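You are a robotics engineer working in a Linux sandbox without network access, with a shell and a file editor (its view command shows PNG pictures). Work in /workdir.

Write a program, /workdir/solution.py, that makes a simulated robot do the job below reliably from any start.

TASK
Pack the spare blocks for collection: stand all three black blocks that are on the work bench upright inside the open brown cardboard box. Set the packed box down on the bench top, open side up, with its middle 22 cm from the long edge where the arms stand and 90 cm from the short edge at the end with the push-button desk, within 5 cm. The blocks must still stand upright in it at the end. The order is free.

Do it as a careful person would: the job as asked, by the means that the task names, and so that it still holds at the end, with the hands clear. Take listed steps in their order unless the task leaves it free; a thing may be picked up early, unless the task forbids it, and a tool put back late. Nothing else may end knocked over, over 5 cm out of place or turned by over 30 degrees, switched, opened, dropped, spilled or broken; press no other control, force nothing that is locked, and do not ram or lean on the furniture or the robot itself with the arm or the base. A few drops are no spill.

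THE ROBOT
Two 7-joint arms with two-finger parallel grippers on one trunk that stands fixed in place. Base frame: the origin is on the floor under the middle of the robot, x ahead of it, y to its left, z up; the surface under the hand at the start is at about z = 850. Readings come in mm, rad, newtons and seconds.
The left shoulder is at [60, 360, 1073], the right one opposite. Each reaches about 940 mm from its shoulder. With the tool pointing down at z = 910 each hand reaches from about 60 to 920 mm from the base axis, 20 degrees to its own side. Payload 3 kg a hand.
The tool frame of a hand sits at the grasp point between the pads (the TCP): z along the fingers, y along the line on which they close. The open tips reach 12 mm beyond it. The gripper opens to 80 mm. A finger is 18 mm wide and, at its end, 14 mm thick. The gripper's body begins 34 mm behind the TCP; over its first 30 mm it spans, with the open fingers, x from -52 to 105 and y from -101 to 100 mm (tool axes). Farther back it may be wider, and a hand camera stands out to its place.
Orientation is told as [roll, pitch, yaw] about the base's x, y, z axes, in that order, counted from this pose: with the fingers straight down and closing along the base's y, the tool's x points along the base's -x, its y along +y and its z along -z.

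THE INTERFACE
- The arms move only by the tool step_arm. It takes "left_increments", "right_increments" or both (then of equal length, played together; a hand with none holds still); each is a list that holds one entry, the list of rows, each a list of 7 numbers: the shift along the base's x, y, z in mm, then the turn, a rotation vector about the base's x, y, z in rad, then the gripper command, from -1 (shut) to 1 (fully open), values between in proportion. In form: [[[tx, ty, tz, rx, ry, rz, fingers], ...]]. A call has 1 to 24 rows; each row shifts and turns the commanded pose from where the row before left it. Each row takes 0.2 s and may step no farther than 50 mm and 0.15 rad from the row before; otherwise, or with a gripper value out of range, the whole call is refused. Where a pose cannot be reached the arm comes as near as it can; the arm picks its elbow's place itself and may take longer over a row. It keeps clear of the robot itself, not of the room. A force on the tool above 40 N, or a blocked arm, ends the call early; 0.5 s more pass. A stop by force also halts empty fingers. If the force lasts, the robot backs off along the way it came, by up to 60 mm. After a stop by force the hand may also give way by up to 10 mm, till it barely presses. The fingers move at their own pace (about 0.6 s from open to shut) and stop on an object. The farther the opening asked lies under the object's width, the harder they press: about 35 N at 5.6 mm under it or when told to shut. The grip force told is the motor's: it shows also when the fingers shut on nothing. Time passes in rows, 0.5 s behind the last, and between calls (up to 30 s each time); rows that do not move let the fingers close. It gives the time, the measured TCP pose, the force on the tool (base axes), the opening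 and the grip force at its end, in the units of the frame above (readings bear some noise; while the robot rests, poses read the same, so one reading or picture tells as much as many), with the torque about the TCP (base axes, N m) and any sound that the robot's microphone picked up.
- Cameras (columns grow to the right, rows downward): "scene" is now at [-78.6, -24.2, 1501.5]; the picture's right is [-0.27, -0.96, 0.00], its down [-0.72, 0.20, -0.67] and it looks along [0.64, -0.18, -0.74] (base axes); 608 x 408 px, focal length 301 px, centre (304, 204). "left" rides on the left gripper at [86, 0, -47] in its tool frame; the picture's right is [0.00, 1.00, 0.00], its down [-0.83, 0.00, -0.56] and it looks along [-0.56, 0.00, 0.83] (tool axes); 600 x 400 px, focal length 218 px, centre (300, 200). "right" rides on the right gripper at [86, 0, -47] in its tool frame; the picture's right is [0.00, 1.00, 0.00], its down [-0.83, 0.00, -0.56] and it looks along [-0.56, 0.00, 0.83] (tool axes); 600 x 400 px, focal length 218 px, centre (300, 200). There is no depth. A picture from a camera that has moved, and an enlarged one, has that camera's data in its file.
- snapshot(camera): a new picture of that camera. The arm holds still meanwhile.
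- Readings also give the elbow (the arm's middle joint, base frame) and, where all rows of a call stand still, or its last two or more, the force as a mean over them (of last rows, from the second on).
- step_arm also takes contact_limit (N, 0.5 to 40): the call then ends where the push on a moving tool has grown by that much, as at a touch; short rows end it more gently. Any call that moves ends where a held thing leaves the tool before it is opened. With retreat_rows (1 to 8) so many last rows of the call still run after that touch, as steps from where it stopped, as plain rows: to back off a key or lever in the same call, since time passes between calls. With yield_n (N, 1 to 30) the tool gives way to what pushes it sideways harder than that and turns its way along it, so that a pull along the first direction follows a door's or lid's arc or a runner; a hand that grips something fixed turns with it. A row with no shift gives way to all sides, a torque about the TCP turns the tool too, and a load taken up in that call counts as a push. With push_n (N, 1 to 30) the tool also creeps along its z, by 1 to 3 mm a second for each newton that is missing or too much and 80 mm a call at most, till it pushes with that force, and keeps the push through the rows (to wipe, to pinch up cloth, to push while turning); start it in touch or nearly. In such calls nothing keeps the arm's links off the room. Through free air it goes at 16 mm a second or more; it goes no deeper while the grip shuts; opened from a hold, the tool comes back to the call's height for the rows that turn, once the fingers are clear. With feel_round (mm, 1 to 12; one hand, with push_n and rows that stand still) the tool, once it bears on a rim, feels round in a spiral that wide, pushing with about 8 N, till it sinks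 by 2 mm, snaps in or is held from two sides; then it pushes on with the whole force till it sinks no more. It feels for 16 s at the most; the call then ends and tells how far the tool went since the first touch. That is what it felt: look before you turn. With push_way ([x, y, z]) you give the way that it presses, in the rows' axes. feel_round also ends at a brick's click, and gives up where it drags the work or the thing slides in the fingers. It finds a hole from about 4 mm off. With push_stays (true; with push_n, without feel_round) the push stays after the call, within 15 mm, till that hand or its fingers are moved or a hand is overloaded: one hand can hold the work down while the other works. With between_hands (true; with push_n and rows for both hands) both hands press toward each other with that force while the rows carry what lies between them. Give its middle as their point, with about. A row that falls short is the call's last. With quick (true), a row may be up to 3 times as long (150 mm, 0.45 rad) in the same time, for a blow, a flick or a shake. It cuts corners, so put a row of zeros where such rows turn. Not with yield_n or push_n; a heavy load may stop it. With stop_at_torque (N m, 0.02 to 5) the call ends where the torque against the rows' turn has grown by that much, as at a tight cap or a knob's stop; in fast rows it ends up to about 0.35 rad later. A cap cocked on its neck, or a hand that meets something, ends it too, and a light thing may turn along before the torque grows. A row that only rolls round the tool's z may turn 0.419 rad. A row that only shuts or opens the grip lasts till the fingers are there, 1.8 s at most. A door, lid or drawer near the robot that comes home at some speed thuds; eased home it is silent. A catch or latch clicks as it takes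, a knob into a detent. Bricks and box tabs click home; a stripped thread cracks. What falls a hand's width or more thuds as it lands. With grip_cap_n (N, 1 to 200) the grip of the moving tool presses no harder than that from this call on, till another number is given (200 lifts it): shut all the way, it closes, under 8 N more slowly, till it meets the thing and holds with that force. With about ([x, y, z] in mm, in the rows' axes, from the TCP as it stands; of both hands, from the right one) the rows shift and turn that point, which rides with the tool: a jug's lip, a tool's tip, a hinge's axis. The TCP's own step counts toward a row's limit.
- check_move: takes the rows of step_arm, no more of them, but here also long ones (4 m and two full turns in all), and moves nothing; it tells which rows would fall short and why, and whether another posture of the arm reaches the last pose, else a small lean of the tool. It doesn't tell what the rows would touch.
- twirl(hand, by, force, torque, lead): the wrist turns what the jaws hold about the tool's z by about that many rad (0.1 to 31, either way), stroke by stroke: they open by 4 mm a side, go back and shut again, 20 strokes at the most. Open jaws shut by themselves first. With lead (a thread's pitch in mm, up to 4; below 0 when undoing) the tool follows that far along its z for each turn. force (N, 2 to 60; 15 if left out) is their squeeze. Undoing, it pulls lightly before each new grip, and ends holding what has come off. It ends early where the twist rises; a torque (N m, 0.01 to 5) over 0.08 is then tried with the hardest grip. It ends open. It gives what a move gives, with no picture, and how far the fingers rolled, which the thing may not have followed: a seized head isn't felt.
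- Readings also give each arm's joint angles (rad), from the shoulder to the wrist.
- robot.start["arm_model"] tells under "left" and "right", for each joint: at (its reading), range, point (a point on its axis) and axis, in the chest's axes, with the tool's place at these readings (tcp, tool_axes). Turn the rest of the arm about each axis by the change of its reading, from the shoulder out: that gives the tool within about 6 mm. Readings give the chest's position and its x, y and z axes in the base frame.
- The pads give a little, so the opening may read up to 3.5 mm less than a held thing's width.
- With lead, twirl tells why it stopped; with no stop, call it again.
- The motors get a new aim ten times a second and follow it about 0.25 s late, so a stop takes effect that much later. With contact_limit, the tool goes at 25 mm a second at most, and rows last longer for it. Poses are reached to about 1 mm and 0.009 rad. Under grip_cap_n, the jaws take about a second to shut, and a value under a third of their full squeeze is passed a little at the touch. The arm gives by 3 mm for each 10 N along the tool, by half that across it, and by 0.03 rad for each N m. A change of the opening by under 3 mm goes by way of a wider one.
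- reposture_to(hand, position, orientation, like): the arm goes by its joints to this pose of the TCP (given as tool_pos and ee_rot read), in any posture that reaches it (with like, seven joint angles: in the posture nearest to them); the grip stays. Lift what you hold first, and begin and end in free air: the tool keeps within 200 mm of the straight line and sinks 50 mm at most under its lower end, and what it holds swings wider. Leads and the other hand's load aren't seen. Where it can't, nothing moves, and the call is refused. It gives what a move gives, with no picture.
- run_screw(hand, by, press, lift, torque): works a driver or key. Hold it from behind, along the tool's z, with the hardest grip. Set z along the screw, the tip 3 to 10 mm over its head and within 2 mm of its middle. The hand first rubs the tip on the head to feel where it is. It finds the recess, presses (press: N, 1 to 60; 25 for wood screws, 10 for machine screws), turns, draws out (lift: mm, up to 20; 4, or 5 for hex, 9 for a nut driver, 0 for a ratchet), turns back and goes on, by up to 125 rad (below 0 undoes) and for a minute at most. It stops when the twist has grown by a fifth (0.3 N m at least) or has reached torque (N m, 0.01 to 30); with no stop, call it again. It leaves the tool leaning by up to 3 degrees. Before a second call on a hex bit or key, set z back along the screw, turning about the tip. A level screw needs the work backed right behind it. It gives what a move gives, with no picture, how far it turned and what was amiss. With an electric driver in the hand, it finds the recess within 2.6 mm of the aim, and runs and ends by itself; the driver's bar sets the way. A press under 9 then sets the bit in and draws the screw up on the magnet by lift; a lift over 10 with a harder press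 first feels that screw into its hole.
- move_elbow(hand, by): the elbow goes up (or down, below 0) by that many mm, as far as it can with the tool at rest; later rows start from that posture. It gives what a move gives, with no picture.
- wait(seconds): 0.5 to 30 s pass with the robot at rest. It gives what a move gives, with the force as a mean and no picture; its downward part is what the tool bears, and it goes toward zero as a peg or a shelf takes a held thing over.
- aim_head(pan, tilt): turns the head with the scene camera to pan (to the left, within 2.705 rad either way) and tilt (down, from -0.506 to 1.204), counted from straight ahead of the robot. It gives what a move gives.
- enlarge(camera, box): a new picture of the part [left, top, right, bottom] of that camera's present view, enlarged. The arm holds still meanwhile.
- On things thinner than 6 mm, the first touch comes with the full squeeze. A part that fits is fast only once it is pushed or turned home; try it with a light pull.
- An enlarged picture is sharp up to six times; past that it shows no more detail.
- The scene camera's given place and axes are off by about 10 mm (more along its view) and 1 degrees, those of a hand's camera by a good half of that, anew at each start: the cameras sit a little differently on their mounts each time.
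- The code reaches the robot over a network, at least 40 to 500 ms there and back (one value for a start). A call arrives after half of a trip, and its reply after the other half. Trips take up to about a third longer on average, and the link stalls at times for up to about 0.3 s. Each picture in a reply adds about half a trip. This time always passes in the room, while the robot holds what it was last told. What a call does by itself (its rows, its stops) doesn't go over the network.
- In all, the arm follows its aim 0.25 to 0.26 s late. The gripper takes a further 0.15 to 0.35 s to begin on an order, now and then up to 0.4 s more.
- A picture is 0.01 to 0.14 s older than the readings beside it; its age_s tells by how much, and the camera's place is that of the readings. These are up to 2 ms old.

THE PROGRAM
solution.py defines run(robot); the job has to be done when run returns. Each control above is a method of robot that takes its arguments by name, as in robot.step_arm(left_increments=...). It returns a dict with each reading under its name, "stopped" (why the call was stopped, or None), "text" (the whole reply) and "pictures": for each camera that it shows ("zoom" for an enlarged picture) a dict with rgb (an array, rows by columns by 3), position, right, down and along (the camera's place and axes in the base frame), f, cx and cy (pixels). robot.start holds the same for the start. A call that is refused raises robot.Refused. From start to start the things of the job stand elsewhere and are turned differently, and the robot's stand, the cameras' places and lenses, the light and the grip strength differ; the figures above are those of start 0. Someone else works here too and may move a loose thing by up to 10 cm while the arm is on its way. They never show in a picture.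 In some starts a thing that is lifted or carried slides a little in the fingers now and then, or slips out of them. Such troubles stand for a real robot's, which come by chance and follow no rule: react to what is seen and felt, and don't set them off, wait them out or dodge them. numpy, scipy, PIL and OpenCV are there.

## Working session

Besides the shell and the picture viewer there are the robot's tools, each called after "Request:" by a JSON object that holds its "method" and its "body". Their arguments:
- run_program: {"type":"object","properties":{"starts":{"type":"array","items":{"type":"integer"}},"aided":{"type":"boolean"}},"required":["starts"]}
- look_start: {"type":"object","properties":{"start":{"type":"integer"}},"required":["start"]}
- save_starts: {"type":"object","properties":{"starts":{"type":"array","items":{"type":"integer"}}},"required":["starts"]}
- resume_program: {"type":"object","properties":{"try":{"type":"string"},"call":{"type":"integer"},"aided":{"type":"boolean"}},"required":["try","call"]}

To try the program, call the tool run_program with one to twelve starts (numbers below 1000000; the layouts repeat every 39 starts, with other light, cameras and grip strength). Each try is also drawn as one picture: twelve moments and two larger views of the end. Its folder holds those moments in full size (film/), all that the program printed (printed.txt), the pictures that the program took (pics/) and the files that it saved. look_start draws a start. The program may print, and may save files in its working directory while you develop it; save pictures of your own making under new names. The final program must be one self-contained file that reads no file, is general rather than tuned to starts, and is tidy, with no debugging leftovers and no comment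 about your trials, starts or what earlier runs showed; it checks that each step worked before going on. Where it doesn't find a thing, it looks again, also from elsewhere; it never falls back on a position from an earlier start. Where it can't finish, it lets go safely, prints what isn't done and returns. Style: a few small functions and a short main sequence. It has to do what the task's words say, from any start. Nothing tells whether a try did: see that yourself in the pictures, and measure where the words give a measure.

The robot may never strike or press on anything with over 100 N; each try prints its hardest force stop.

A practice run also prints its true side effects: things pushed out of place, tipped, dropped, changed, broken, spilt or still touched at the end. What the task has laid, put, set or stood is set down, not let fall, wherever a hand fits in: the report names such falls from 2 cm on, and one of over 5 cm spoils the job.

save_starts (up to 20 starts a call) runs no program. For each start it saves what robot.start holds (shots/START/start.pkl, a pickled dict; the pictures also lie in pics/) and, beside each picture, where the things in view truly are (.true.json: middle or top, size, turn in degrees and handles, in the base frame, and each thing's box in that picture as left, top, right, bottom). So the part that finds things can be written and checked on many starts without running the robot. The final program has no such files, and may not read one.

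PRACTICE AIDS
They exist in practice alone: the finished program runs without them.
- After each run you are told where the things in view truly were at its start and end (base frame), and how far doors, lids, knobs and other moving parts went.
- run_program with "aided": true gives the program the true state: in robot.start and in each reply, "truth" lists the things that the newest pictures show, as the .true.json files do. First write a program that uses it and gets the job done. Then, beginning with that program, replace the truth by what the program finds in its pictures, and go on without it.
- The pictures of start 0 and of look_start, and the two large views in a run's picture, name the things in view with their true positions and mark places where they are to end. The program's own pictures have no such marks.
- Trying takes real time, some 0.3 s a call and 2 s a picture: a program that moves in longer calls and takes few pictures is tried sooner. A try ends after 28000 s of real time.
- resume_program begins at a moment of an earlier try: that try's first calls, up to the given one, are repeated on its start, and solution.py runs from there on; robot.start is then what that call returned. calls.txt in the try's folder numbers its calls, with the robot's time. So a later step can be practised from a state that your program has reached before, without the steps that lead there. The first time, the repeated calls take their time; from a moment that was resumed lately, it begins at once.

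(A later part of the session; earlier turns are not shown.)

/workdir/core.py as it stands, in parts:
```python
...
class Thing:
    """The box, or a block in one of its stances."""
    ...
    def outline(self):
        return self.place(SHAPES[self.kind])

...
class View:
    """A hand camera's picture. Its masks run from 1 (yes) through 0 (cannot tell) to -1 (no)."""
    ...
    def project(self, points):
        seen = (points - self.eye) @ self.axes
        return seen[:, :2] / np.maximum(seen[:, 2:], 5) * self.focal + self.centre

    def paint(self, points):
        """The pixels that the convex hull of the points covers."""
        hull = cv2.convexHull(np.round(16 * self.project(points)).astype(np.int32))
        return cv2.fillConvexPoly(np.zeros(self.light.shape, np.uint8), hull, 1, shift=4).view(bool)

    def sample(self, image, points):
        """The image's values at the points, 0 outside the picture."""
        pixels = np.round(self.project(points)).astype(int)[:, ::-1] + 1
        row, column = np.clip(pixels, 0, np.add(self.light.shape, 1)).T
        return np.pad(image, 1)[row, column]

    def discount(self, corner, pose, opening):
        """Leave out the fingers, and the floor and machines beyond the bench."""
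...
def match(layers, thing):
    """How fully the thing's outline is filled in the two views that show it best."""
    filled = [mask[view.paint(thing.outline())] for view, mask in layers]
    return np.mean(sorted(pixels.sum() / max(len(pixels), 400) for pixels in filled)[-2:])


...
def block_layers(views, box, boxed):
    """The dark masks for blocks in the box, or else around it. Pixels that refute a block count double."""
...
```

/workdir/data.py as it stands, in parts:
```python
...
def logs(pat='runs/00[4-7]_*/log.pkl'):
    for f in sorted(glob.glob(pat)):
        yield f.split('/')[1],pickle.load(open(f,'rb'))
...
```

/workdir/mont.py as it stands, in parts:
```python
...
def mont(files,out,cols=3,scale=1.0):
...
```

```bash
cd /workdir; sed -n 430,900p core.py
```

```text
            raise Setback('the grip missed')
        self.holding.append(hand)

    def let_go(self, hands):
        """Open a little, draw straight up, and open fully."""
        self.holding = []
        self.jaws({hand: self.width(hand) + 10 for hand in hands})
        self.drift({hand: [at_height(self.aim[hand], self.aim[hand][2] + 35)] for hand in hands}, step=15)
        self.drift({hand: [at_height(self.aim[hand], max(TRAVEL, self.aim[hand][2]))] for hand in hands})
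        self.jaws(dict.fromkeys(hands, OPEN))

    def withdraw(self):
        """Set down whatever is still held and take the hands clear."""
        loaded, self.holding = [hand for hand in self.holding if self.width(hand) > 4], []
        if loaded:
            self.feel({hand: at_height(self.aim[hand], BENCH + 15) for hand in loaded})
        low = [hand for hand in SIDE if self.aim[hand][2] < TRAVEL - 10 or self.opening[hand] < OPEN]
        if low:
            self.let_go(low)

    def picture(self, hand):
        return self.robot.snapshot(camera=hand)['pictures'][hand]

    def look(self, hand):
        view = View(self.picture(hand), self.white[hand], self.shift[hand])
        return view.discount(self.corner, self.pose(hand), self.width(hand))

    def spread(self, x, y, half, z, pitch):
        """Hold the hands up on either side of (x, y)."""
        self.drift({hand: [hand_pose(hand, (x, y + side * half), z, 0, pitch)] for hand, side in SIDE.items()})

    def look_from(self, *viewpoint):
        self.spread(*viewpoint)
        return [self.look(hand) for hand in SIDE]


def calibrate(bot):
    """Learn each camera's colour and mounting, and where the bench's corner is."""
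    pictures = {hand: [] for hand in SIDE}
    strip = lattice((380, 520), (-800, 800), (BENCH, BENCH))
    for count, (x, half) in enumerate(((380, 500), (420, 650), (400, 780), (330, 720), (480, 580), (360, 850))):
        bot.spread(x, 0, half, 1230, 0.3)
        for hand, taken in pictures.items():
            taken.append(bot.picture(hand))
        if count < 2:
            continue
        for hand, taken in pictures.items():
            colours = np.vstack([np.array([view.sample(channel, strip) for channel in np.moveaxis(view.colour, 2, 0)]).T
                                 for view in map(View, taken)])
            bot.white[hand] = np.median(colours[colours.any(axis=1)], axis=0)
            bot.shift[hand] = mount_shift(taken, bot.pose(hand), bot.white[hand])
        if all(shift is not None for shift in bot.shift.values()):
            bot.corner = bench_corner([View(picture, bot.white['right'], bot.shift['right'])
                                       for picture in pictures['right'][1:]])
            if bot.corner is not None:
                return
    raise Lost('the corner of the bench was not found')


def survey(bot):
    """Find the box and the blocks, from more viewpoints as long as any is missing."""
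    views, box, blocks = [], None, []
    for viewpoint in ((330, 0, 240, 1250, 0), (400, 0, 620, 1250, 0.2), (600, 0, 330, 1250, 0.3)):
        views += bot.look_from(*viewpoint)
        if not box:
            box = find_box(views, bot.corner)
            if not box:
                continue
            above = bot.look_from(min(box.x + 10, 660), box.y, 150, 1200, 0.2)
            box = fit(box_layers(above), box)
            views += above
        blocks = find_blocks(views, box, bot.corner)
        if len(blocks) == 3:
            break
    if not box:
        raise Lost('the box was not found')
    return Scene(box, blocks, bot.corner)


# ---------------------------------------------------------------- planning

@dataclass
class Scene:
    box: Thing
    blocks: list
    corner: np.ndarray

    def others(self, block):
        return [other for other in self.blocks if other is not block]

    def clearance(self, points, block):
        """Least distance of the points from the bench, the box and all blocks but one."""
        return min(points[:, 2].min() - BENCH, *[thing.clearance(points) for thing in [self.box] + self.others(block)])

    def box_way(self, xy):
        """The box's poses on its way to xy, where it is turned along the bench."""
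        shifts = [Thing('box', *point, self.box.yaw) for point in np.linspace(self.box.xy, xy, 6)]
        return shifts + [Thing('box', *xy, yaw) for yaw in np.linspace(self.box.yaw, QUARTER, 9)[1:]]

    def packing_way(self):
        """As box_way, to where the box is packed; only the box as it stands if that is near enough."""
        place = np.array([PACKING_X, self.corner[1] + FROM_CORNER[1]])
        ready = np.linalg.norm(self.box.xy - place) < 45 and abs(self.box.yaw - QUARTER) < 0.25
        return [self.box] if ready else self.box_way(place)

    def in_the_open(self, xy, way):
        """Whether a block here is clear of the bench's edge and of the box's way."""
        return xy[0] > self.corner[0] + 130 and way[-1].gap(xy) > 115 and min(box.gap(xy) for box in way) > 70

    def free_spots(self, block, room):
        """Empty places on the front strip of the bench."""
        way = self.packing_way()
        spots = corners(self.corner[0] + np.array([150, 180, 210]), np.arange(self.corner[1] + 170, 760, 30), (0,))
        gaps = np.min([thing.gap(spots) for thing in way + self.others(block)], axis=0)
        return spots[gaps > room, :2]

    def slot_of(self, block):
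        """The slot in which the block stands upright, if any."""
        return next((slot for slot in SLOTS if block.kind == 'upright' and block.boxed
                     and np.linalg.norm(self.box.at(*slot) - block.xy) < 28), None)


@dataclass(frozen=True)
class Grip:
    """How a hand holds a block: ahead of its middle, above its foot, turned and pitched."""
    hand: str
    ahead: float
    height: float
    turn: float
    pitch: float

    def on(self, block):
        yaw = block.yaw + self.turn
        xy = block.xy + spin(yaw) @ [self.ahead, 0]
        return hand_pose(self.hand, xy, block.foot + self.height, yaw, self.pitch)

    def width(self, block):
        return 2 * block.extent[round(self.turn / QUARTER + 1) % 2]


def shifting(block, targets):
    """Ways to move the block, as it is, to a target: (grip, grip at the target, target)."""
    upright = block.kind == 'upright'
    turns = np.arange(0, 4, 1 if upright else 2) * QUARTER
    for hand, turn, pitch in itertools.product(SIDE, turns, (0, 0.35, -0.35)):
        depth = 14 if block.kind == 'flat' else 18 if pitch else 22
        for ahead in (0,) if upright or pitch else (0, 22, -22):
            grip = Grip(hand, ahead, block.extent[2] - depth, turn, pitch)
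            yield from ((grip, grip, target) for target in targets)


def raising(block):
    """Ways to stand a lying block up where it is, by swinging the hand through a quarter turn."""
    rise, turn = (7, QUARTER) if block.kind == 'flat' else (20, 0)
    target = Thing('upright', block.x, block.y, block.yaw + turn)
    for hand in SIDE:
        yield (Grip(hand, 27, block.extent[2] / 2 + rise, 0, QUARTER / 2),
               Grip(hand, -rise, 75, -turn, -QUARTER / 2), target)


def packing(scene, block, stood):
    box = scene.box
    return shifting(block, [Thing('upright', *box.at(*slot), box.yaw + turn, BOX_FLOOR)
                            for slot in SLOTS if slot not in stood for turn in (QUARTER, -QUARTER)])


def parking(scene, block):
    """Ways to move a block to a free spot; a lying one is laid with its top end away from the box."""
    if block.kind == 'upright':
        return shifting(block, [Thing('upright', *spot, yaw) for spot in scene.free_spots(block, 130)
                                for yaw in (0, np.pi)])
    return shifting(block, [Thing(block.kind, *spot, np.sign(spot[1] - scene.box.y) * np.pi / 3)
                            for spot in scene.free_spots(block, 230)])


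def route(scene, block, start, end, margin):
    """The lowest path on which the hand and the block pass everything."""
    load = (block.place(lattice(*zip(block.extent * [-1, -1, 0], block.extent))) - start[:3]) @ tool_axes(start)
    points = np.vstack([hand_points(40), load])
    for lift in (20, 40, 125, 190):
        first, last = at_height(start, start[2] + lift), at_height(end, end[2] + lift)
        # The back of the bench holds other things, so a low load comes forward before it goes sideways.
        bend = np.r_[last[0], first[1:]] if lift < 100 and last[0] < first[0] - 30 else (first + last) / 2
        poses = np.vstack([np.linspace(first, bend, 10), np.linspace(bend, last, 14)])
        needed = min(margin, *[0.8 * scene.clearance(from_tool(pose, points), block) for pose in (first, last)])
        if all(scene.clearance(from_tool(pose, points), block) > needed for pose in poses):
            break
    return [first, bend, last]


def plan(bot, scene, block, ways, shuffle):
    """The easiest of the ways that is clear and in reach, with its path; None if there is none."""
    def effort(grip):
        pose = grip.on(block)
        room = scene.clearance(from_tool(pose, hand_points(OPEN)), block)
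        if room < 3:
            return np.inf
        return (strain(grip.hand, pose) + 600 * abs(grip.pitch) + 8 * grip.width(block) + 3 * abs(grip.ahead)
                + 60 * max(14 - room, 0) + shuffle * np.random.rand())

    efforts, ranked = {}, []
    for grip, last_grip, target in ways:
        if grip not in efforts:
            efforts[grip] = effort(grip), grip.on(block)
        cost, start = efforts[grip]
        if cost < np.inf:
            end = last_grip.on(target)
            cost += strain(grip.hand, end) + np.linalg.norm((end - start) * [1, 1, 0, 0, 0, 100])
            ranked.append((cost, grip, start, end, target))
    refused = []
    for cost, grip, start, end, target in sorted(ranked, key=lambda way: way[0]):
        if cost == np.inf or refused.count(grip) > 2:
            continue
        points = np.vstack([from_tool(end, hand_points(min(grip.width(block) + 10, OPEN))), target.outline() + [0, 0, 9]])
        if scene.clearance(points, block) > 4:
            path = route(scene, block, start, end, 15)
            if bot.can_reach(grip.hand, [at_height(start, TRAVEL), start, *path, end, at_height(end, TRAVEL)]):
                return grip, path, end, target
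            refused.append(grip)
    return None


def drag_plan(bot, scene, block):
    """Where a fingertip can press on a hemmed-in block and slide it to where it has more room."""
    if block.boxed:
        slides = [(200 * (1 - part), part * (scene.box.xy - block.xy)) for part in (1, 0.6, 0.3)]
    else:
        slides = []
        for length, angle in itertools.product((50, 100), np.arange(12) * np.pi / 6):
            slide = spin(angle) @ [length, 0]
            ahead = block.x + slide[0] - scene.corner[0]
            room = min(ahead, 180, *[thing.gap(block.xy + slide) for thing in [scene.box] + scene.others(block)])
            if slide[0] < 1 or ahead < 230:
                slides.append((-3 * room, slide))
        slides = sorted(slides, key=lambda pair: pair[0])[:4]
    presses = []
    for hand, (u, v, _), eighth, pitch, finger in itertools.product(
            SIDE, corners((-1, 0, 1), (-1, 0, 1), (0,)) * (block.extent - 9), range(8), (0, -0.3, -0.5), (0, 47, -47)):
        yaw, opening = scene.box.yaw + eighth * np.pi / 4, OPEN if finger else 0
        start = hand_pose(hand, block.at(u, v) + spin(yaw) @ [0, finger], block.foot + block.extent[2] + 13, yaw, pitch)
        room = scene.clearance(from_tool(start, hand_points(opening)), block)
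        cost = strain(hand, start) / 4 + np.hypot(u, v) + 100 * abs(pitch) + abs(finger) + 15 * max(10 - room, 0)
        if room > 3 and cost < np.inf:
            presses += [(cost + price, hand, opening, start, np.r_[slide, 0, 0, 0, 0]) for price, slide in slides]
    for _, hand, opening, start, slide in sorted(presses, key=lambda press: press[0]):
        if (scene.clearance(from_tool(start + slide, hand_points(opening)), block) > 3 and bot.can_reach(
                hand, [at_height(start, TRAVEL), start, start + slide, at_height(start + slide, TRAVEL)])):
            return hand, opening, start, slide
    return None


# ---------------------------------------------------------------- actions

def take(bot, scene, block, grip):
    """Go down to the block, looking again on the way, and grip it."""
    hand, others = grip.hand, scene.others(block)
    bot.go_above({hand: grip.on(block)})
    for z in (1050, block.foot + block.extent[2] + 32):
        pose = at_height(grip.on(block), z)
        if bot.feel({hand: pose}) if z < 1050 else bot.move({hand: [pose]}):
            raise Setback('the hand met something')
        layers = without(block_layers([bot.look(hand)], scene.box, block.boxed), others)
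        seen = fit(layers, block, inertia=1)
        if match(layers, seen) < 0.2 or np.linalg.norm(seen.xy - block.xy) > 20:
            raise Setback('the block has been moved')
        block = seen
    bot.move({hand: [at_height(grip.on(block), z)]}, step=10)
    if bot.feel({hand: grip.on(block)}):
        raise Setback('the hand met something')
    bot.grip(hand, grip.width(block))


def lower(bot, hand, pose, boxed):
    """Lower the held block by feel; True if it came to rest at the height of the pose."""
    slow = max(pose[2] + 25, ABOVE_RIM if boxed else 0)
    if bot.aim[hand][2] > slow:
        bot.move({hand: [at_height(pose, slow)]}, step=35)
    return bot.feel({hand: at_height(pose, pose[2] - 10)}, force=4) and bot.pose(hand)[2] < pose[2] + 22


def box_offset(bot, hand, box):
    """How far the box stands from where it was seen before."""
    return fit(box_layers([bot.look(hand)]), box, inertia=3).xy - box.xy


def transfer(bot, scene, block, grip, path, end, target):
    """Carry a block to its target, or back to where it was if it cannot be set down there."""
    hand = grip.hand
    take(bot, scene, block, grip)
    start = bot.aim[hand]
    path = [at_height(start, path[0][2])] + path[1:]
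    bot.move({hand: path}, step=40)
    offset = box_offset(bot, hand, scene.box) if target.boxed and not block.boxed else np.zeros(2)
    if np.linalg.norm(offset) > 12 or not lower(bot, hand, end, target.boxed):
        bot.move({hand: path[::-1]}, step=40)
        lower(bot, hand, start, block.boxed)
        bot.let_go([hand])
        raise Setback('the place for the block was not free')
    bot.let_go([hand])


def drag(bot, block, hand, opening, start, slide):
    """Press on a block with the fingertips and slide it along."""
    bot.go_above({hand: start})
    bot.jaws({hand: opening})
    touched = bot.feel({hand: at_height(start, block.foot + 35)})
    if not touched or bot.aim[hand][2] > block.foot + 135:
        raise Setback('the fingers did not land on the block')
    for shift in (0, slide):
        bot.play({hand: [bot.aim[hand] + shift]}, step=6, push_n=8, push_way=[0, 0, -1])
    bot.let_go([hand])


def carry_box(bot, way, empty):
    """Carry the box along the way: by one long wall if it is empty, else by both short walls."""
    def poses(holds, box, z):
        return {hand: hand_pose(hand, box.at(u, v), z, box.yaw + turn) for hand, u, v, turn in holds}

    def effort(holds):
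        return max(strain(*item) for box in way for item in poses(holds, box, 1040).items())

    options = [[('left', 157, 0, -QUARTER), ('right', -157, 0, -QUARTER)]]
    if empty:
        options = [[(hand, u, v, turn)] for hand, u, v, turn in itertools.product(SIDE, (0,), (117, -117), (0, np.pi))]
    holds = min(options, key=effort)
    hands = [hold[0] for hold in holds]
    bot.go_above(poses(holds, way[0], TRAVEL))
    seen = fit(box_layers([bot.look(hand) for hand in hands]), way[0], inertia=3)
    if np.linalg.norm(seen.xy - way[0].xy) > 20:
        raise Setback('the box has been moved')
    if bot.feel(poses(holds, way[0], 985)):
        raise Setback('a hand met the box')
    for hand in hands:
        bot.grip(hand, 14)
    steps = [poses(holds, box, 1012 if empty else 1000) for box in way]
    bot.move({hand: [steps[0][hand]] for hand in hands}, step=8)
    bot.move({hand: [step[hand] for step in steps[1:]] for hand in hands}, step=20)
    bot.feel(poses(holds, way[-1], 978))
    bot.let_go(hands)


# ---------------------------------------------------------------- the job

def wishes(scene, stood):
    """The moves of blocks that would bring the job on, most useful first: (block, ways)."""
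    way = scene.packing_way()
    inside = [block for block in scene.blocks if block.boxed]
    fallen = [block for block in inside if scene.slot_of(block) not in stood]
    outside = [block for block in scene.blocks if not block.boxed]
    stray = [block for block in outside if not scene.in_the_open(block.xy, way)]
    if fallen:
        yield from ((block, packing(scene, block, stood)) for block in fallen if block.kind == 'upright')
        yield from ((block, parking(scene, block)) for block in fallen)
        yield from ((block, parking(scene, block)) for block in inside if block not in fallen)
    elif len(way) > 1:
        yield from ((block, parking(scene, block)) for block in stray)
    elif outside:
        lying = [block for block in outside if block.kind != 'upright']
        yield from ((block, raising(block)) for block in lying if block not in stray)
        yield from ((block, parking(scene, block)) for block in lying or stray)
        if not lying and not stray:
            yield from ((block, packing(scene, block, stood)) for block in outside)
            yield from ((block, parking(scene, block)) for block in outside + inside)


def move_a_block(bot, scene, stood, misses):
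    """Make the first wished move that can be made, else drag a block free; False if none is wished."""
    wished = []
    for block, ways in wishes(scene, stood):
        wished.append(block)
        move = plan(bot, scene, block, ways, 300 * misses) if misses % 3 < 2 else None
        if move:
            stood.discard(scene.slot_of(block))
            transfer(bot, scene, block, *move)
            stood.update({scene.slot_of(move[-1])} - {None})
            return True
    for block in wished:
        press = drag_plan(bot, scene, block)
        if press:
            drag(bot, block, *press)
            return True
    if wished:
        raise Setback('no hand can get at a block')
    return False


def pack_and_deliver(bot):
    """Look and act until the packed box stands at its place; return the number of blocks in it."""
    goal = bot.corner + FROM_CORNER
    stood, delivered, misses = set(), False, 0
    for _ in range(60):
        try:
            scene = survey(bot)
            stood &= {scene.slot_of(block) for block in scene.blocks}
            packed = len(stood) == len(scene.blocks) > 0
            if packed and delivered and np.linalg.norm(scene.box.xy - goal) < 20:
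                return len(stood)
            delivered = False
            if packed:
                carry_box(bot, scene.box_way(goal), empty=False)
                delivered = True
            elif not scene.blocks:
                raise Lost('no block was found')
            elif not move_a_block(bot, scene, stood, misses):
                carry_box(bot, scene.packing_way(), empty=not any(block.boxed for block in scene.blocks))
            misses = 0
        except Setback as setback:
            print(f'Looking again: {setback}.')
            bot.withdraw()
            misses += not isinstance(setback, Slip)
            if misses > 8:
                break
    raise Lost('the blocks are not all packed, or the box is not at its place')


def run(robot):
    bot = Bot(robot)
    try:
        calibrate(bot)
        count = pack_and_deliver(bot)
        print('Done.' if count == 3 else f'Not done: only {count} of the three blocks were found and packed.')
    except (Lost, robot.Refused) as reason:
        bot.withdraw()
        print(f'Not done: {reason}.')
```

```bash
cd /workdir; cat tail.py; ls; ls runs
```

```text
# ================================================================ practice harness
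import pickle, time
np.set_printoptions(suppress=True, precision=1, linewidth=200)
Thing.__repr__ = lambda s: f'<{s.kind} {s.x:.0f} {s.y:.0f} {np.degrees(s.yaw):.0f}{" in" if s.boxed else ""}>'
Grip.__repr__ = lambda s: f'[{s.hand} a{s.ahead} h{s.height:.0f} t{np.degrees(s.turn):.0f} p{s.pitch:.2f}]'
DEV = dict(log=[], truth=[], bot=None)
_picture = Bot.picture
def picture(self, hand):
    r = self.robot.snapshot(camera=hand); p = r['pictures'][hand]; DEV['truth'] = r.get('truth', []); DEV['bot'] = self
    if 'truth' in r:
        DEV['log'].append(dict(cam=hand, pic=dict(p, rgb=cv2.imencode('.png', p['rgb'])[1]), truth=r['truth'], pose=self.pose(hand), width=self.width(hand), t=self.state['time_s'], tag=DEV.get('tag')))
    return p
Bot.picture = picture
def traced(name, show):
    f = globals()[name]
    def g(*a, **k):
        old = DEV.get('tag'); DEV['tag'] = name
        show(*a, **k)
        try: return f(*a, **k)
        finally: DEV['tag'] = old
    globals()[name] = g
def now(): return f"{DEV['bot'].state['time_s']:.0f}s #{len(DEV['log'])}"
_survey = survey
def survey(bot):
    DEV['tag'] = 'survey'; n = len(DEV['log']); t0 = time.process_time(); scene = _survey(bot); T = {}
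    for l in DEV['log'][n:]:
        for t in l['truth']:
            if t['name'] == 'black block': T[tuple(np.round(np.array(t['centre']) / 1))] = t
            if t['name'] == 'open cardboard box': T.setdefault('box', t)
            if t['name'] == 'ship carton': T['box'] = dict(t, centre=t['top'])
    out = []
    if 'box' in T:
        t = T.pop('box'); out.append(f"box {scene.box.xy - t['centre'][:2]} {np.degrees(wrap(scene.box.yaw - np.radians(t['yaw']), np.pi)):.1f}")
    for t in T.values():
        b = min(scene.blocks, key=lambda b: np.linalg.norm(b.xy - t['centre'][:2]), default=None)
        h = t['foot_top_z'][1] - t['foot_top_z'][0]
        kind = 'upright' if t['tilt'] < 4 else 'flat' if abs(t['tilt'] - 90) < 4 and h < 42 else 'on edge' if abs(t['tilt'] - 90) < 4 and abs(h - 72) < 4 else 'ODD'
        if b is None or np.linalg.norm(b.xy - t['centre'][:2]) > 8 or kind != b.kind or abs(b.foot - t['foot_top_z'][0]) > 3:
            out.append(f"WRONG {kind} {t['centre']} yaw {t['yaw']} tilt {t['tilt']} z {t['foot_top_z']}")
        else: out.append(f"{b.xy - t['centre'][:2]} {np.degrees(wrap(b.yaw - np.radians(t['yaw']), QUARTER)):.0f}")
    print(now(), 'SURVEY', scene.box, scene.blocks, '|', '; '.join(out), f'cpu {time.process_time() - t0:.1f}')
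    return scene
traced('transfer', lambda bot, scene, block, grip, path, end, target: print(now(), '  MOVE', block, grip, '->', target, 'lift', round(path[-1][2] - end[2])))
traced('drag', lambda bot, block, hand, opening, start, slide: print(now(), '  DRAG', block, hand, opening, start, slide[:2]))
traced('carry_box', lambda bot, way, empty: print(now(), '  BOX', way[0], way[-1], empty))
traced('take', lambda *a: None)
traced('box_offset', lambda *a: None)
_withdraw = Bot.withdraw
def withdraw(self):
    print(now(), '  at', [(self.pose(h), self.width(h)) for h in SIDE if self.pose(h)[2] < 1200], (self.state['stopped'] or '')[:90]); _withdraw(self)
Bot.withdraw = withdraw
_calibrate = calibrate
def calibrate(bot):
    DEV['tag'] = 'cal'; _calibrate(bot)
    be = [t for l in DEV['log'] for t in l['truth'] if t['name'] == 'work bench']
    print(now(), 'CAL', bot.shift, bot.white, bot.corner, 'goal error', be and bot.corner + FROM_CORNER - np.array(be[0]['top'][:2]) + 200)
_run = run
def run(robot):
    try: _run(robot)
    finally:
        b = DEV['bot']; print(now(), 'END cpu', round(time.process_time())); print(' ' * 1500)
        if DEV['log']: pickle.dump(dict(log=DEV['log'], white=b.white, shift=b.shift, corner=b.corner), open('log.pkl', 'wb'))
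aided.py
cal.py
col.py
core.py
data.py
lib0.py
lib1.py
mont.py
mounts.pkl
mounts.py
padcal.py
padcal2.py
per.py
pics
plot.py
runs
shots
solution.py
start0
summ.py
t.py
tail.py
v
003_start0
004_start0
004_start24
005_start1
005_start25
006_start1
007_start1
007_start2
007_start25
007_start3
007_start4
007_start5
008_start1
008_start3
008_start4
009_start2
010_start2
011_start2
```

```bash
cd /workdir; cat core.py tail.py > solution.py; python -c "import solution"; cat summ.py | head -30; cat mont.py
```

```text
import pickle,json,glob,os
for i in range(26):
    if not os.path.exists(f'shots/{i}/start.pkl'): continue
    s=pickle.load(open(f'shots/{i}/start.pkl','rb'))
    th={}
    for c in ('scene','left','right'):
        for t in json.load(open(f'shots/{i}/pics/000_{c}.true.json'))['things']:
            th[(t['name'],tuple(t.get('centre',t.get('top'))))]=t
    print(i,'L',s['left_tool_pos'],s['left_ee_rot'],'R',s['right_tool_pos'],s['right_ee_rot'],s['head pan, tilt'],s['pictures']['scene']['f'],s['pictures']['left']['f'])
    for (n,p),t in sorted(th.items()):
        if n in('pivot bush','line start button'): continue
        print('     ',n,p,t.get('size'),t.get('yaw'),t.get('tilt'))
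import sys,cv2,numpy as np
def mont(files,out,cols=3,scale=1.0):
    ims=[cv2.imread(f) if isinstance(f,str) else f for f in files]
    h=max(i.shape[0] for i in ims);w=max(i.shape[1] for i in ims)
    rows=(len(ims)+cols-1)//cols
    M=np.zeros((rows*h,cols*w,3),np.uint8)
    for k,i in enumerate(ims):
        M[k//cols*h:k//cols*h+i.shape[0],k%cols*w:k%cols*w+i.shape[1]]=i
    if scale!=1: M=cv2.resize(M,None,fx=scale,fy=scale,interpolation=cv2.INTER_AREA if scale<1 else cv2.INTER_CUBIC)
    cv2.imwrite(out,M)
if __name__=='__main__':
    mont(sys.argv[4:],sys.argv[1],int(sys.argv[2]),float(sys.argv[3]))
```

Request:
{"method": "run_program", "body": {"starts": [0,2], "aided": true}}

```text
start 0: the program ran to its end; ended at 26 s after 21 calls; force stops 0; side effects: none; picture: runs/012_start0/film.png
truly, at the start (base frame, mm): black block middle [377.0, 217.0, 898.0], turned 18.0 degrees; ship carton top [751.0, 17.0, 856.0], turned -148.0 degrees; black block middle [335.0, -4.0, 898.0], turned 124.0 degrees; black block middle [428.0, -347.0, 898.0], turned 17.0 degrees; open cardboard box middle [748.0, 18.0, 930.0], turned -148.0 degrees; work bench top [710.0, 150.0, 850.0], turned -90.0 degrees; pivot bush middle [652.0, -392.0, 863.0], turned -90.0 degrees; plug gauge middle [626.0, 416.0, 856.0], turned -78.0 degrees; pivot bush middle [678.0, -408.0, 863.0], turned -50.0 degrees; pivot bush middle [648.0, -422.0, 863.0], turned -70.0 degrees; parts bin middle [710.0, -420.0, 885.0], turned -90.0 degrees; pivot bush middle [677.0, -453.0, 864.0], turned -76.0 degrees; pivot bush middle [724.0, -439.0, 864.0], turned 34.0 degrees; line start button middle [725.0, -575.0, 943.0], slid to -0.0 (shut 0.0, open 4.0)
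truly, at the end (base frame, mm): black block middle [377.0, 217.0, 898.0], turned 18.0 degrees; ship carton top [751.0, 17.0, 856.0], turned -148.0 degrees; black block middle [335.0, -4.0, 898.0], turned 124.0 degrees; black block middle [428.0, -347.0, 898.0], turned 17.0 degrees; open cardboard box middle [748.0, 18.0, 930.0], turned -148.0 degrees; work bench top [710.0, 150.0, 850.0], turned -90.0 degrees; pivot bush middle [652.0, -392.0, 863.0], turned -90.0 degrees; pivot bush middle [648.0, -422.0, 863.0], turned -70.0 degrees; pivot bush middle [678.0, -408.0, 863.0], turned -50.0 degrees; parts bin middle [710.0, -420.0, 885.0], turned -90.0 degrees; plug gauge middle [626.0, 416.0, 856.0], turned -78.0 degrees; pivot bush middle [722.0, -384.0, 864.0], turned -131.0 degrees; line start button middle [725.0, -575.0, 943.0], slid to -0.0 (shut 0.0, open 4.0); pivot bush middle [677.0, -453.0, 864.0], turned -76.0 degrees; pivot bush middle [724.0, -439.0, 864.0], turned 34.0 degrees
truly, parts that move: line start button slides from 0 (shut) to 4 (open) mm: -0 at the start, -0 to -0 on the way, -0 at the end; stop button slides from 0 (shut) to 4 (open) mm: -0 at the start, -0 to -0 on the way, -0 at the end; parts scale tare button slides from 0 (shut) to 2 (open) mm: -0 at the start, -0 to -0 on the way, -0 at the end; reset button slides from 0 (shut) to 4 (open) mm: -0 at the start, -0 to -0 on the way, -0 at the end; emergency stop button slides from 0 (shut) to 7 (open) mm: 0 at the start, 0 to 0 on the way, 0 at the end; far belt button slides from 0 (shut) to 4 (open) mm: -0 at the start, -0 to -0 on the way, -0 at the end
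7s #6 CAL {'left': array([ 5.3,  2.7, -1.4]), 'right': array([-1.8,  2.3, -0.1])} {'left': array([174.7, 163.2, 143.4], dtype=float32), 'right': array([187.4, 179.2, 158.3], dtype=float32)} [ 290. -952.] goal error [ 0. -2.]
26s #14 SURVEY <box 751 14 31> [] | box [-0.  -2.9] -0.7; WRONG upright [377.0, 217.0, 898.0] yaw 18.0 tilt 0 z [850.0, 946.0]; WRONG upright [335.0, -4.0, 898.0] yaw 124.0 tilt 0 z [850.0, 946.0]; WRONG upright [428.0, -347.0, 898.0] yaw 17.0 tilt 0 z [850.0, 946.0] cpu 4.9
26s #14   at [] 
Not done: no block was found.
26s #14 END cpu 6

start 2: the program ran to its end; ended at 78 s after 48 calls; force stops 0; side effects: none; picture: runs/012_start2/film.png
truly, at the start (base frame, mm): black block middle [417.0, 170.0, 898.0], turned -98.0 degrees; black block middle [321.0, -64.0, 898.0], turned -89.0 degrees; black block middle [455.0, -165.0, 898.0], turned -67.0 degrees; open cardboard box middle [739.0, 22.0, 930.0], turned 81.0 degrees; work bench top [710.0, 250.0, 850.0], turned -90.0 degrees; pivot bush middle [652.0, -292.0, 863.0], turned -90.0 degrees; pivot bush middle [678.0, -308.0, 863.0], turned -50.0 degrees; pivot bush middle [648.0, -322.0, 863.0], turned -70.0 degrees; parts bin middle [710.0, -320.0, 885.0], turned -90.0 degrees; pivot bush middle [722.0, -285.0, 864.0], turned -131.0 degrees; pivot bush middle [677.0, -353.0, 864.0], turned -76.0 degrees; pivot bush middle [724.0, -340.0, 864.0], turned 34.0 degrees; line start button middle [725.0, -475.0, 943.0], slid to -0.0 (shut 0.0, open 4.0); far belt button middle [815.0, -475.0, 943.0], slid to -0.0 (shut 0.0, open 4.0); cap screw middle [871.0, -308.0, 859.0], turned 20.0 degrees; cap screw middle [867.0, -354.0, 859.0], turned 94.0 degrees
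truly, at the end (base frame, mm): black block middle [417.0, 170.0, 898.0], turned -98.0 degrees; ship carton top [736.0, 21.0, 856.0], turned 81.0 degrees; black block middle [321.0, -64.0, 898.0], turned -89.0 degrees; black block middle [497.0, -251.0, 898.0], turned 180.0 degrees; open cardboard box middle [739.0, 22.0, 930.0], turned 81.0 degrees; work bench top [710.0, 250.0, 850.0], turned -90.0 degrees; line start button middle [725.0, -475.0, 943.0], slid to -0.0 (shut 0.0, open 4.0); pivot bush middle [648.0, -322.0, 863.0], turned -70.0 degrees; pivot bush middle [652.0, -292.0, 863.0], turned -90.0 degrees; pivot bush middle [677.0, -353.0, 864.0], turned -76.0 degrees; parts bin middle [710.0, -320.0, 885.0], turned -90.0 degrees; pivot bush middle [678.0, -308.0, 863.0], turned -50.0 degrees; far belt button middle [815.0, -475.0, 943.0], slid to -0.0 (shut 0.0, open 4.0); pivot bush middle [724.0, -340.0, 864.0], turned 34.0 degrees; pivot bush middle [722.0, -285.0, 864.0], turned -131.0 degrees; stop button middle [725.0, -570.0, 943.0], slid to -0.0 (shut 0.0, open 4.0)
truly, parts that move: line start button slides from 0 (shut) to 4 (open) mm: -0 at the start, -0 to -0 on the way, -0 at the end; far belt button slides from 0 (shut) to 4 (open) mm: -0 at the start, -0 to -0 on the way, -0 at the end; reset button slides from 0 (shut) to 4 (open) mm: -0 at the start, -0 to -0 on the way, -0 at the end; emergency stop button slides from 0 (shut) to 7 (open) mm: 0 at the start, 0 to 0 on the way, 0 at the end; stop button slides from 0 (shut) to 4 (open) mm: -0 at the start, -0 to -0 on the way, -0 at the end; parts scale tare button slides from 0 (shut) to 2 (open) mm: -0 at the start, -0 to -0 on the way, -0 at the end; air valve lever turns from 0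 (shut) to 90 (open) degrees: 0 at the start, 0 to 0 on the way, 0 at the end; near belt button slides from 0 (shut) to 4 (open) mm: -0 at the start, -0 to -0 on the way, -0 at the end
8s #6 CAL {'left': array([ 7.3, -8.1, -0.6]), 'right': array([-3.5, -1.7,  6.3])} {'left': array([186.1, 173.7, 159.7], dtype=float32), 'right': array([200.9, 187.5, 170.8], dtype=float32)} [ 292. -842.] goal error [2. 8.]
29s #14 SURVEY <box 741 26 81> [<upright 456 -163 113>] | box [4.7 5.1] 0.4; WRONG upright [417.0, 170.0, 898.0] yaw -98.0 tilt 0 z [850.0, 946.0]; WRONG upright [321.0, -64.0, 898.0] yaw -89.0 tilt 0 z [850.0, 946.0]; [1.1 2.5] -0 cpu 8.8
29s #14   MOVE <upright 456 -163 113> [right a0 h74 t0 p0.00] -> <upright 502 -252 0> lift 20
77s #24 SURVEY <box 740 26 82> [] | box [4.1 5.3] 0.8; WRONG upright [417.0, 170.0, 898.0] yaw -98.0 tilt 0 z [850.0, 946.0]; WRONG upright [321.0, -64.0, 898.0] yaw -89.0 tilt 0 z [850.0, 946.0]; WRONG upright [497.0, -251.0, 898.0] yaw 180.0 tilt 0 z [850.0, 946.0] cpu 4.4
77s #24   at [] 
Not done: no block was found.
77s #24 END cpu 15
```

```bash
cd /workdir; ls runs/012_start0; cat > rep.py <<'E'
import pickle, cv2, numpy as np, time, glob
import core
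from core import *
from mont import mont
np.set_printoptions(suppress=True, precision=1, linewidth=200)
Thing.__repr__ = lambda s: f'<{s.kind} {s.x:.0f} {s.y:.0f} {np.degrees(s.yaw):.0f}{" in" if s.boxed else ""}>'
def load(run):
    f=glob.glob(f'runs/{run}/**/log.pkl',recursive=True)[0]
    D=pickle.load(open(f,'rb'))
    return D
def pic(l): return dict(l['pic'],rgb=cv2.imdecode(l['pic']['rgb'],1))
def view(D,i):
    l=D['log'][i]; return View(pic(l),D['white'][l['cam']],D['shift'][l['cam']]).discount(D['corner'],l['pose'],l['width'])
def truth(D,idx):
    T={}
    for i in idx:
        for t in D['log'][i]['truth']:
            if t['name']=='black block': T[tuple(np.round(t['centre']))]=t
            if t['name']=='open cardboard box': T.setdefault('box',t)
            if t['name']=='ship carton': T['box']=dict(t,centre=t['top'])
    box=T.pop('box',None)
    if box: box=Thing('box',*box['centre'][:2],np.radians(box['yaw']))
    return box,list(T.values())
def draw(D,i,things=(),mask=None):
    v=view(D,i); im=pic(D['log'][i])['rgb'][:,:,::-1].copy()
    if mask is not None:
        m=getattr(v,mask) if isinstance(mask,str) else mask
        im=np.dstack([((np.clip(m,-1,1)+1)*127).astype(np.uint8)]*3).copy()
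    for t in things:
        h=cv2.convexHull(np.round(16*v.project(t.outline())).astype(np.int32))
        cv2.polylines(im,[h],True,(0,0,255) if t.kind!='box' else (0,200,0),1,cv2.LINE_AA,4)
    cv2.putText(im,f"{i} {D['log'][i]['cam']} {D['log'][i]['tag']}",(5,15),0,0.5,(255,0,0),1)
    return im
E
cat > t.py <<'E'
from rep import *
D=load('012_start0'); idx=range(6,14)
box,T=truth(D,idx); B=[Thing('upright',*t['centre'][:2],np.radians(t['yaw'])) for t in T]
mont([draw(D,i,B+[box],m) for i in (6,7,8,9) for m in (None,'dark')],'v/a.png',4,0.8)
V=[view(D,i) for i in idx]
L=block_layers(V,box,False)
for b in B: print(b,[round(float(m[v.paint(b.outline())].mean()),2) if v.paint(b.outline()).any() else None for v,m in L],match(L,b), [float(v.sample(m,np.array([[b.x,b.y,875]]))[0]) for v,m in L])
E
python t.py
```

```text
calls.txt
film
film.png
log.pkl
pics
printed.txt
solution.py
<upright 377 217 18> [-0.1, 0.2, None, None, 0.36, None, 0.02, 0.48] 0.4213915 [0.9146846532821655, 1.0, 0.0, 0.0, 1.0, 0.0, 1.0, 0.0]
<upright 335 -4 124> [0.2, 0.06, None, None, -2.0, 0.87, 0.17, 0.48] 0.3667758 [1.0, 1.0, 0.0, 0.0, 0.0, 0.0, 1.0, 1.0]
<upright 428 -347 17> [0.26, -0.2, None, -0.35, None, 0.17, None, -0.1] 0.21462038 [1.0, 0.32867133617401123, 0.0, 0.0, 0.0, 1.0, 0.0, 1.0]
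```

View /workdir/v/a.png

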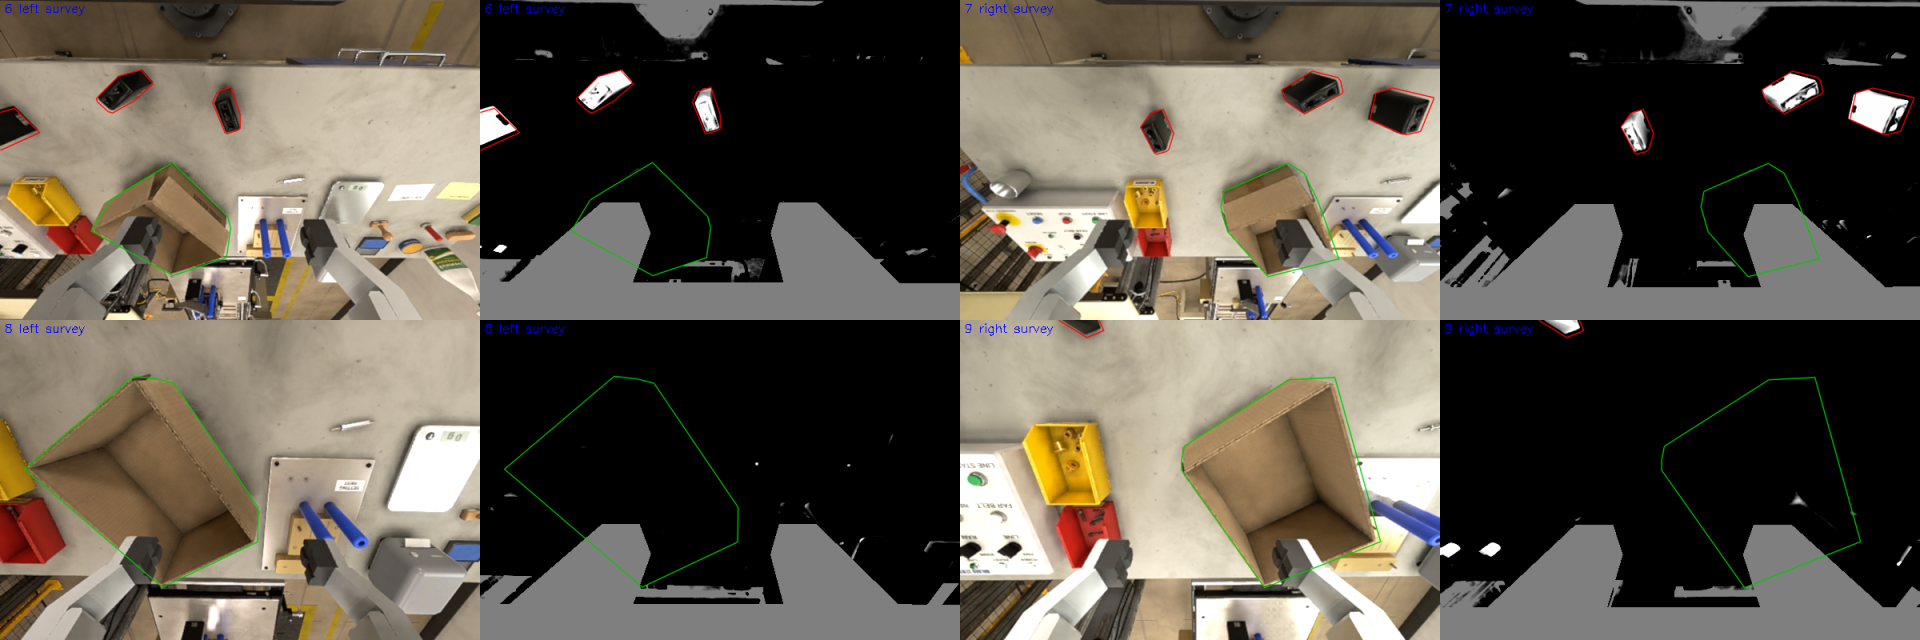

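```bash
cd /workdir; cat > t.py <<'E'
from rep import *
out=[]
for run in ('012_start0','012_start2'):
    D=load(run); idx=range(6,14)
    box,T=truth(D,idx); B=[Thing('upright',*t['centre'][:2],np.radians(t['yaw'])) for t in T]
    for i in (6,7):
        v=view(D,i)
        for b in B:
            c=v.project(b.outline()).mean(0).astype(int)
            if not(45<c[0]<555): continue
            def crop(im): 
                im=cv2.resize(im[c[1]-40:c[1]+40,c[0]-45:c[0]+45],None,fx=4,fy=4,interpolation=cv2.INTER_NEAREST)
                h=cv2.convexHull(np.round(16*((v.project(b.outline())-c+[45,40]+.5)*4-.5)).astype(np.int32)); cv2.polylines(im,[h],True,(0,0,255),1,cv2.LINE_AA,4); return im
            out.append(crop(cv2.applyColorMap((np.clip(v.light,0,1)*255).astype(np.uint8),cv2.COLORMAP_TURBO)))
            m=v.paint(b.outline()); print(run,i,b,np.percentile(v.light[m],[5,25,50,75,85,95]).round(2).tolist(),m.sum())
mont(out,'v/a.png',5)
E
python t.py
```

```text
012_start0 6 <upright 377 217 18> [0.08, 0.16, 0.25, 0.4, 0.54, 0.79] 1420
012_start0 6 <upright 335 -4 124> [0.04, 0.09, 0.15, 0.32, 0.52, 0.92] 2106
012_start0 7 <upright 335 -4 124> [0.05, 0.1, 0.21, 0.35, 0.44, 0.83] 2583
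012_start0 7 <upright 428 -347 17> [0.11, 0.22, 0.28, 0.36, 0.54, 0.91] 1524
012_start2 6 <upright 417 170 -98> [0.07, 0.1, 0.14, 0.29, 0.42, 0.59] 1560
012_start2 6 <upright 321 -64 -89> [0.07, 0.09, 0.14, 0.36, 0.59, 0.86] 2506
012_start2 6 <upright 455 -165 -67> [0.06, 0.07, 0.14, 0.36, 0.58, 0.86] 1597
012_start2 7 <upright 417 170 -98> [0.04, 0.06, 0.18, 0.41, 0.59, 0.93] 2129
012_start2 7 <upright 321 -64 -89> [0.06, 0.16, 0.23, 0.35, 0.44, 0.77] 2161
012_start2 7 <upright 455 -165 -67> [0.08, 0.12, 0.14, 0.31, 0.4, 0.79] 1490
```

View /workdir/v/a.png

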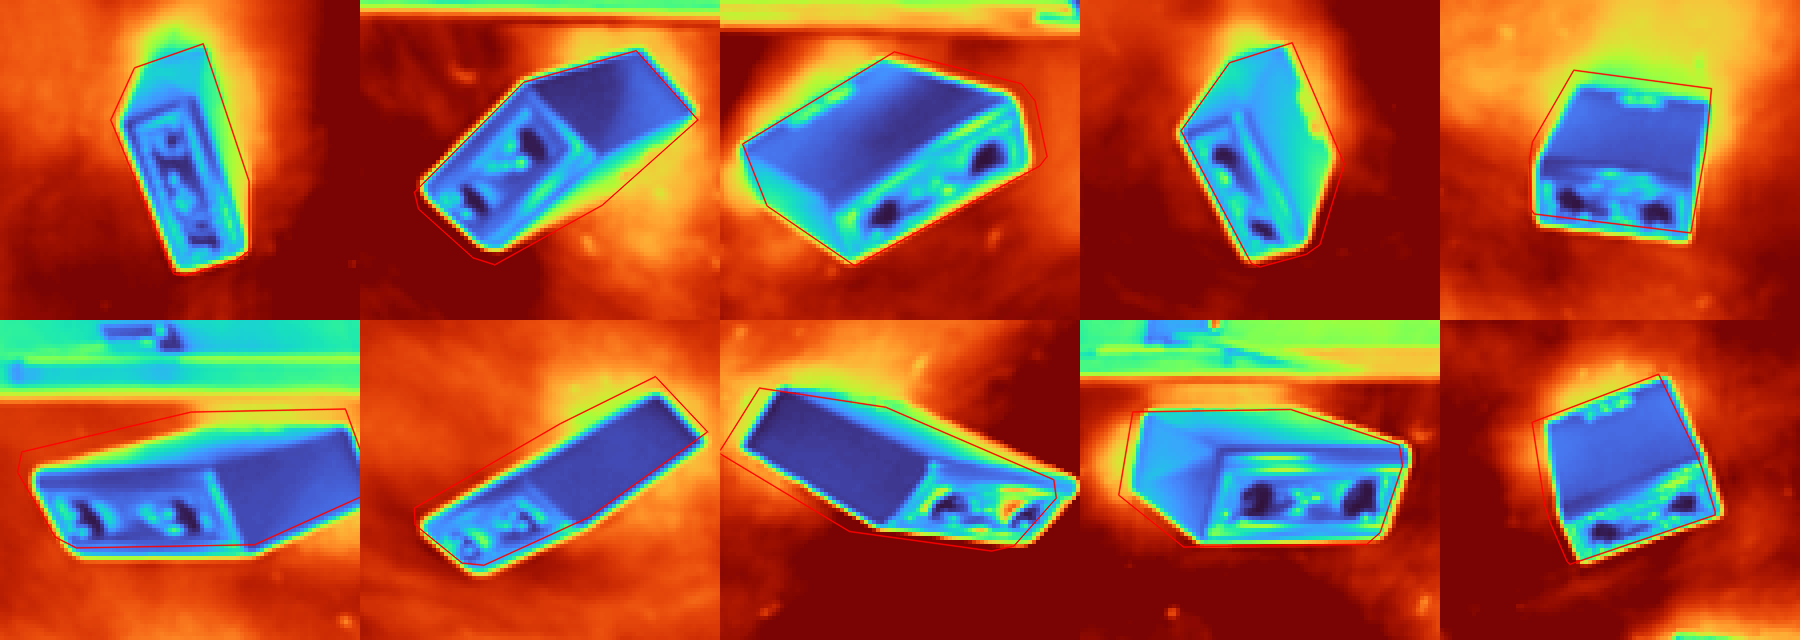

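```bash
cd /workdir; cat data.py; python - <<'E'
import data
for name,L in data.logs():
    print(name,len(L),type(L), L[0].keys() if isinstance(L[0],dict) else [type(x) for x in L[0]])
    break
E
```

```text
import pickle,glob,json,numpy as np
def logs(pat='runs/00[4-7]_*/log.pkl'):
    for f in sorted(glob.glob(pat)):
        yield f.split('/')[1],pickle.load(open(f,'rb'))
def shots():
    for i in range(26):
        s=pickle.load(open(f'shots/{i}/start.pkl','rb'))
        for c in ('left','right'):
            yield i,c,s['pictures'][c],json.load(open(f'shots/{i}/pics/000_{c}.true.json'))['things'],s
004_start0 19 <class 'list'> dict_keys(['cam', 'tag', 'pic', 'truth', 'pose'])
```

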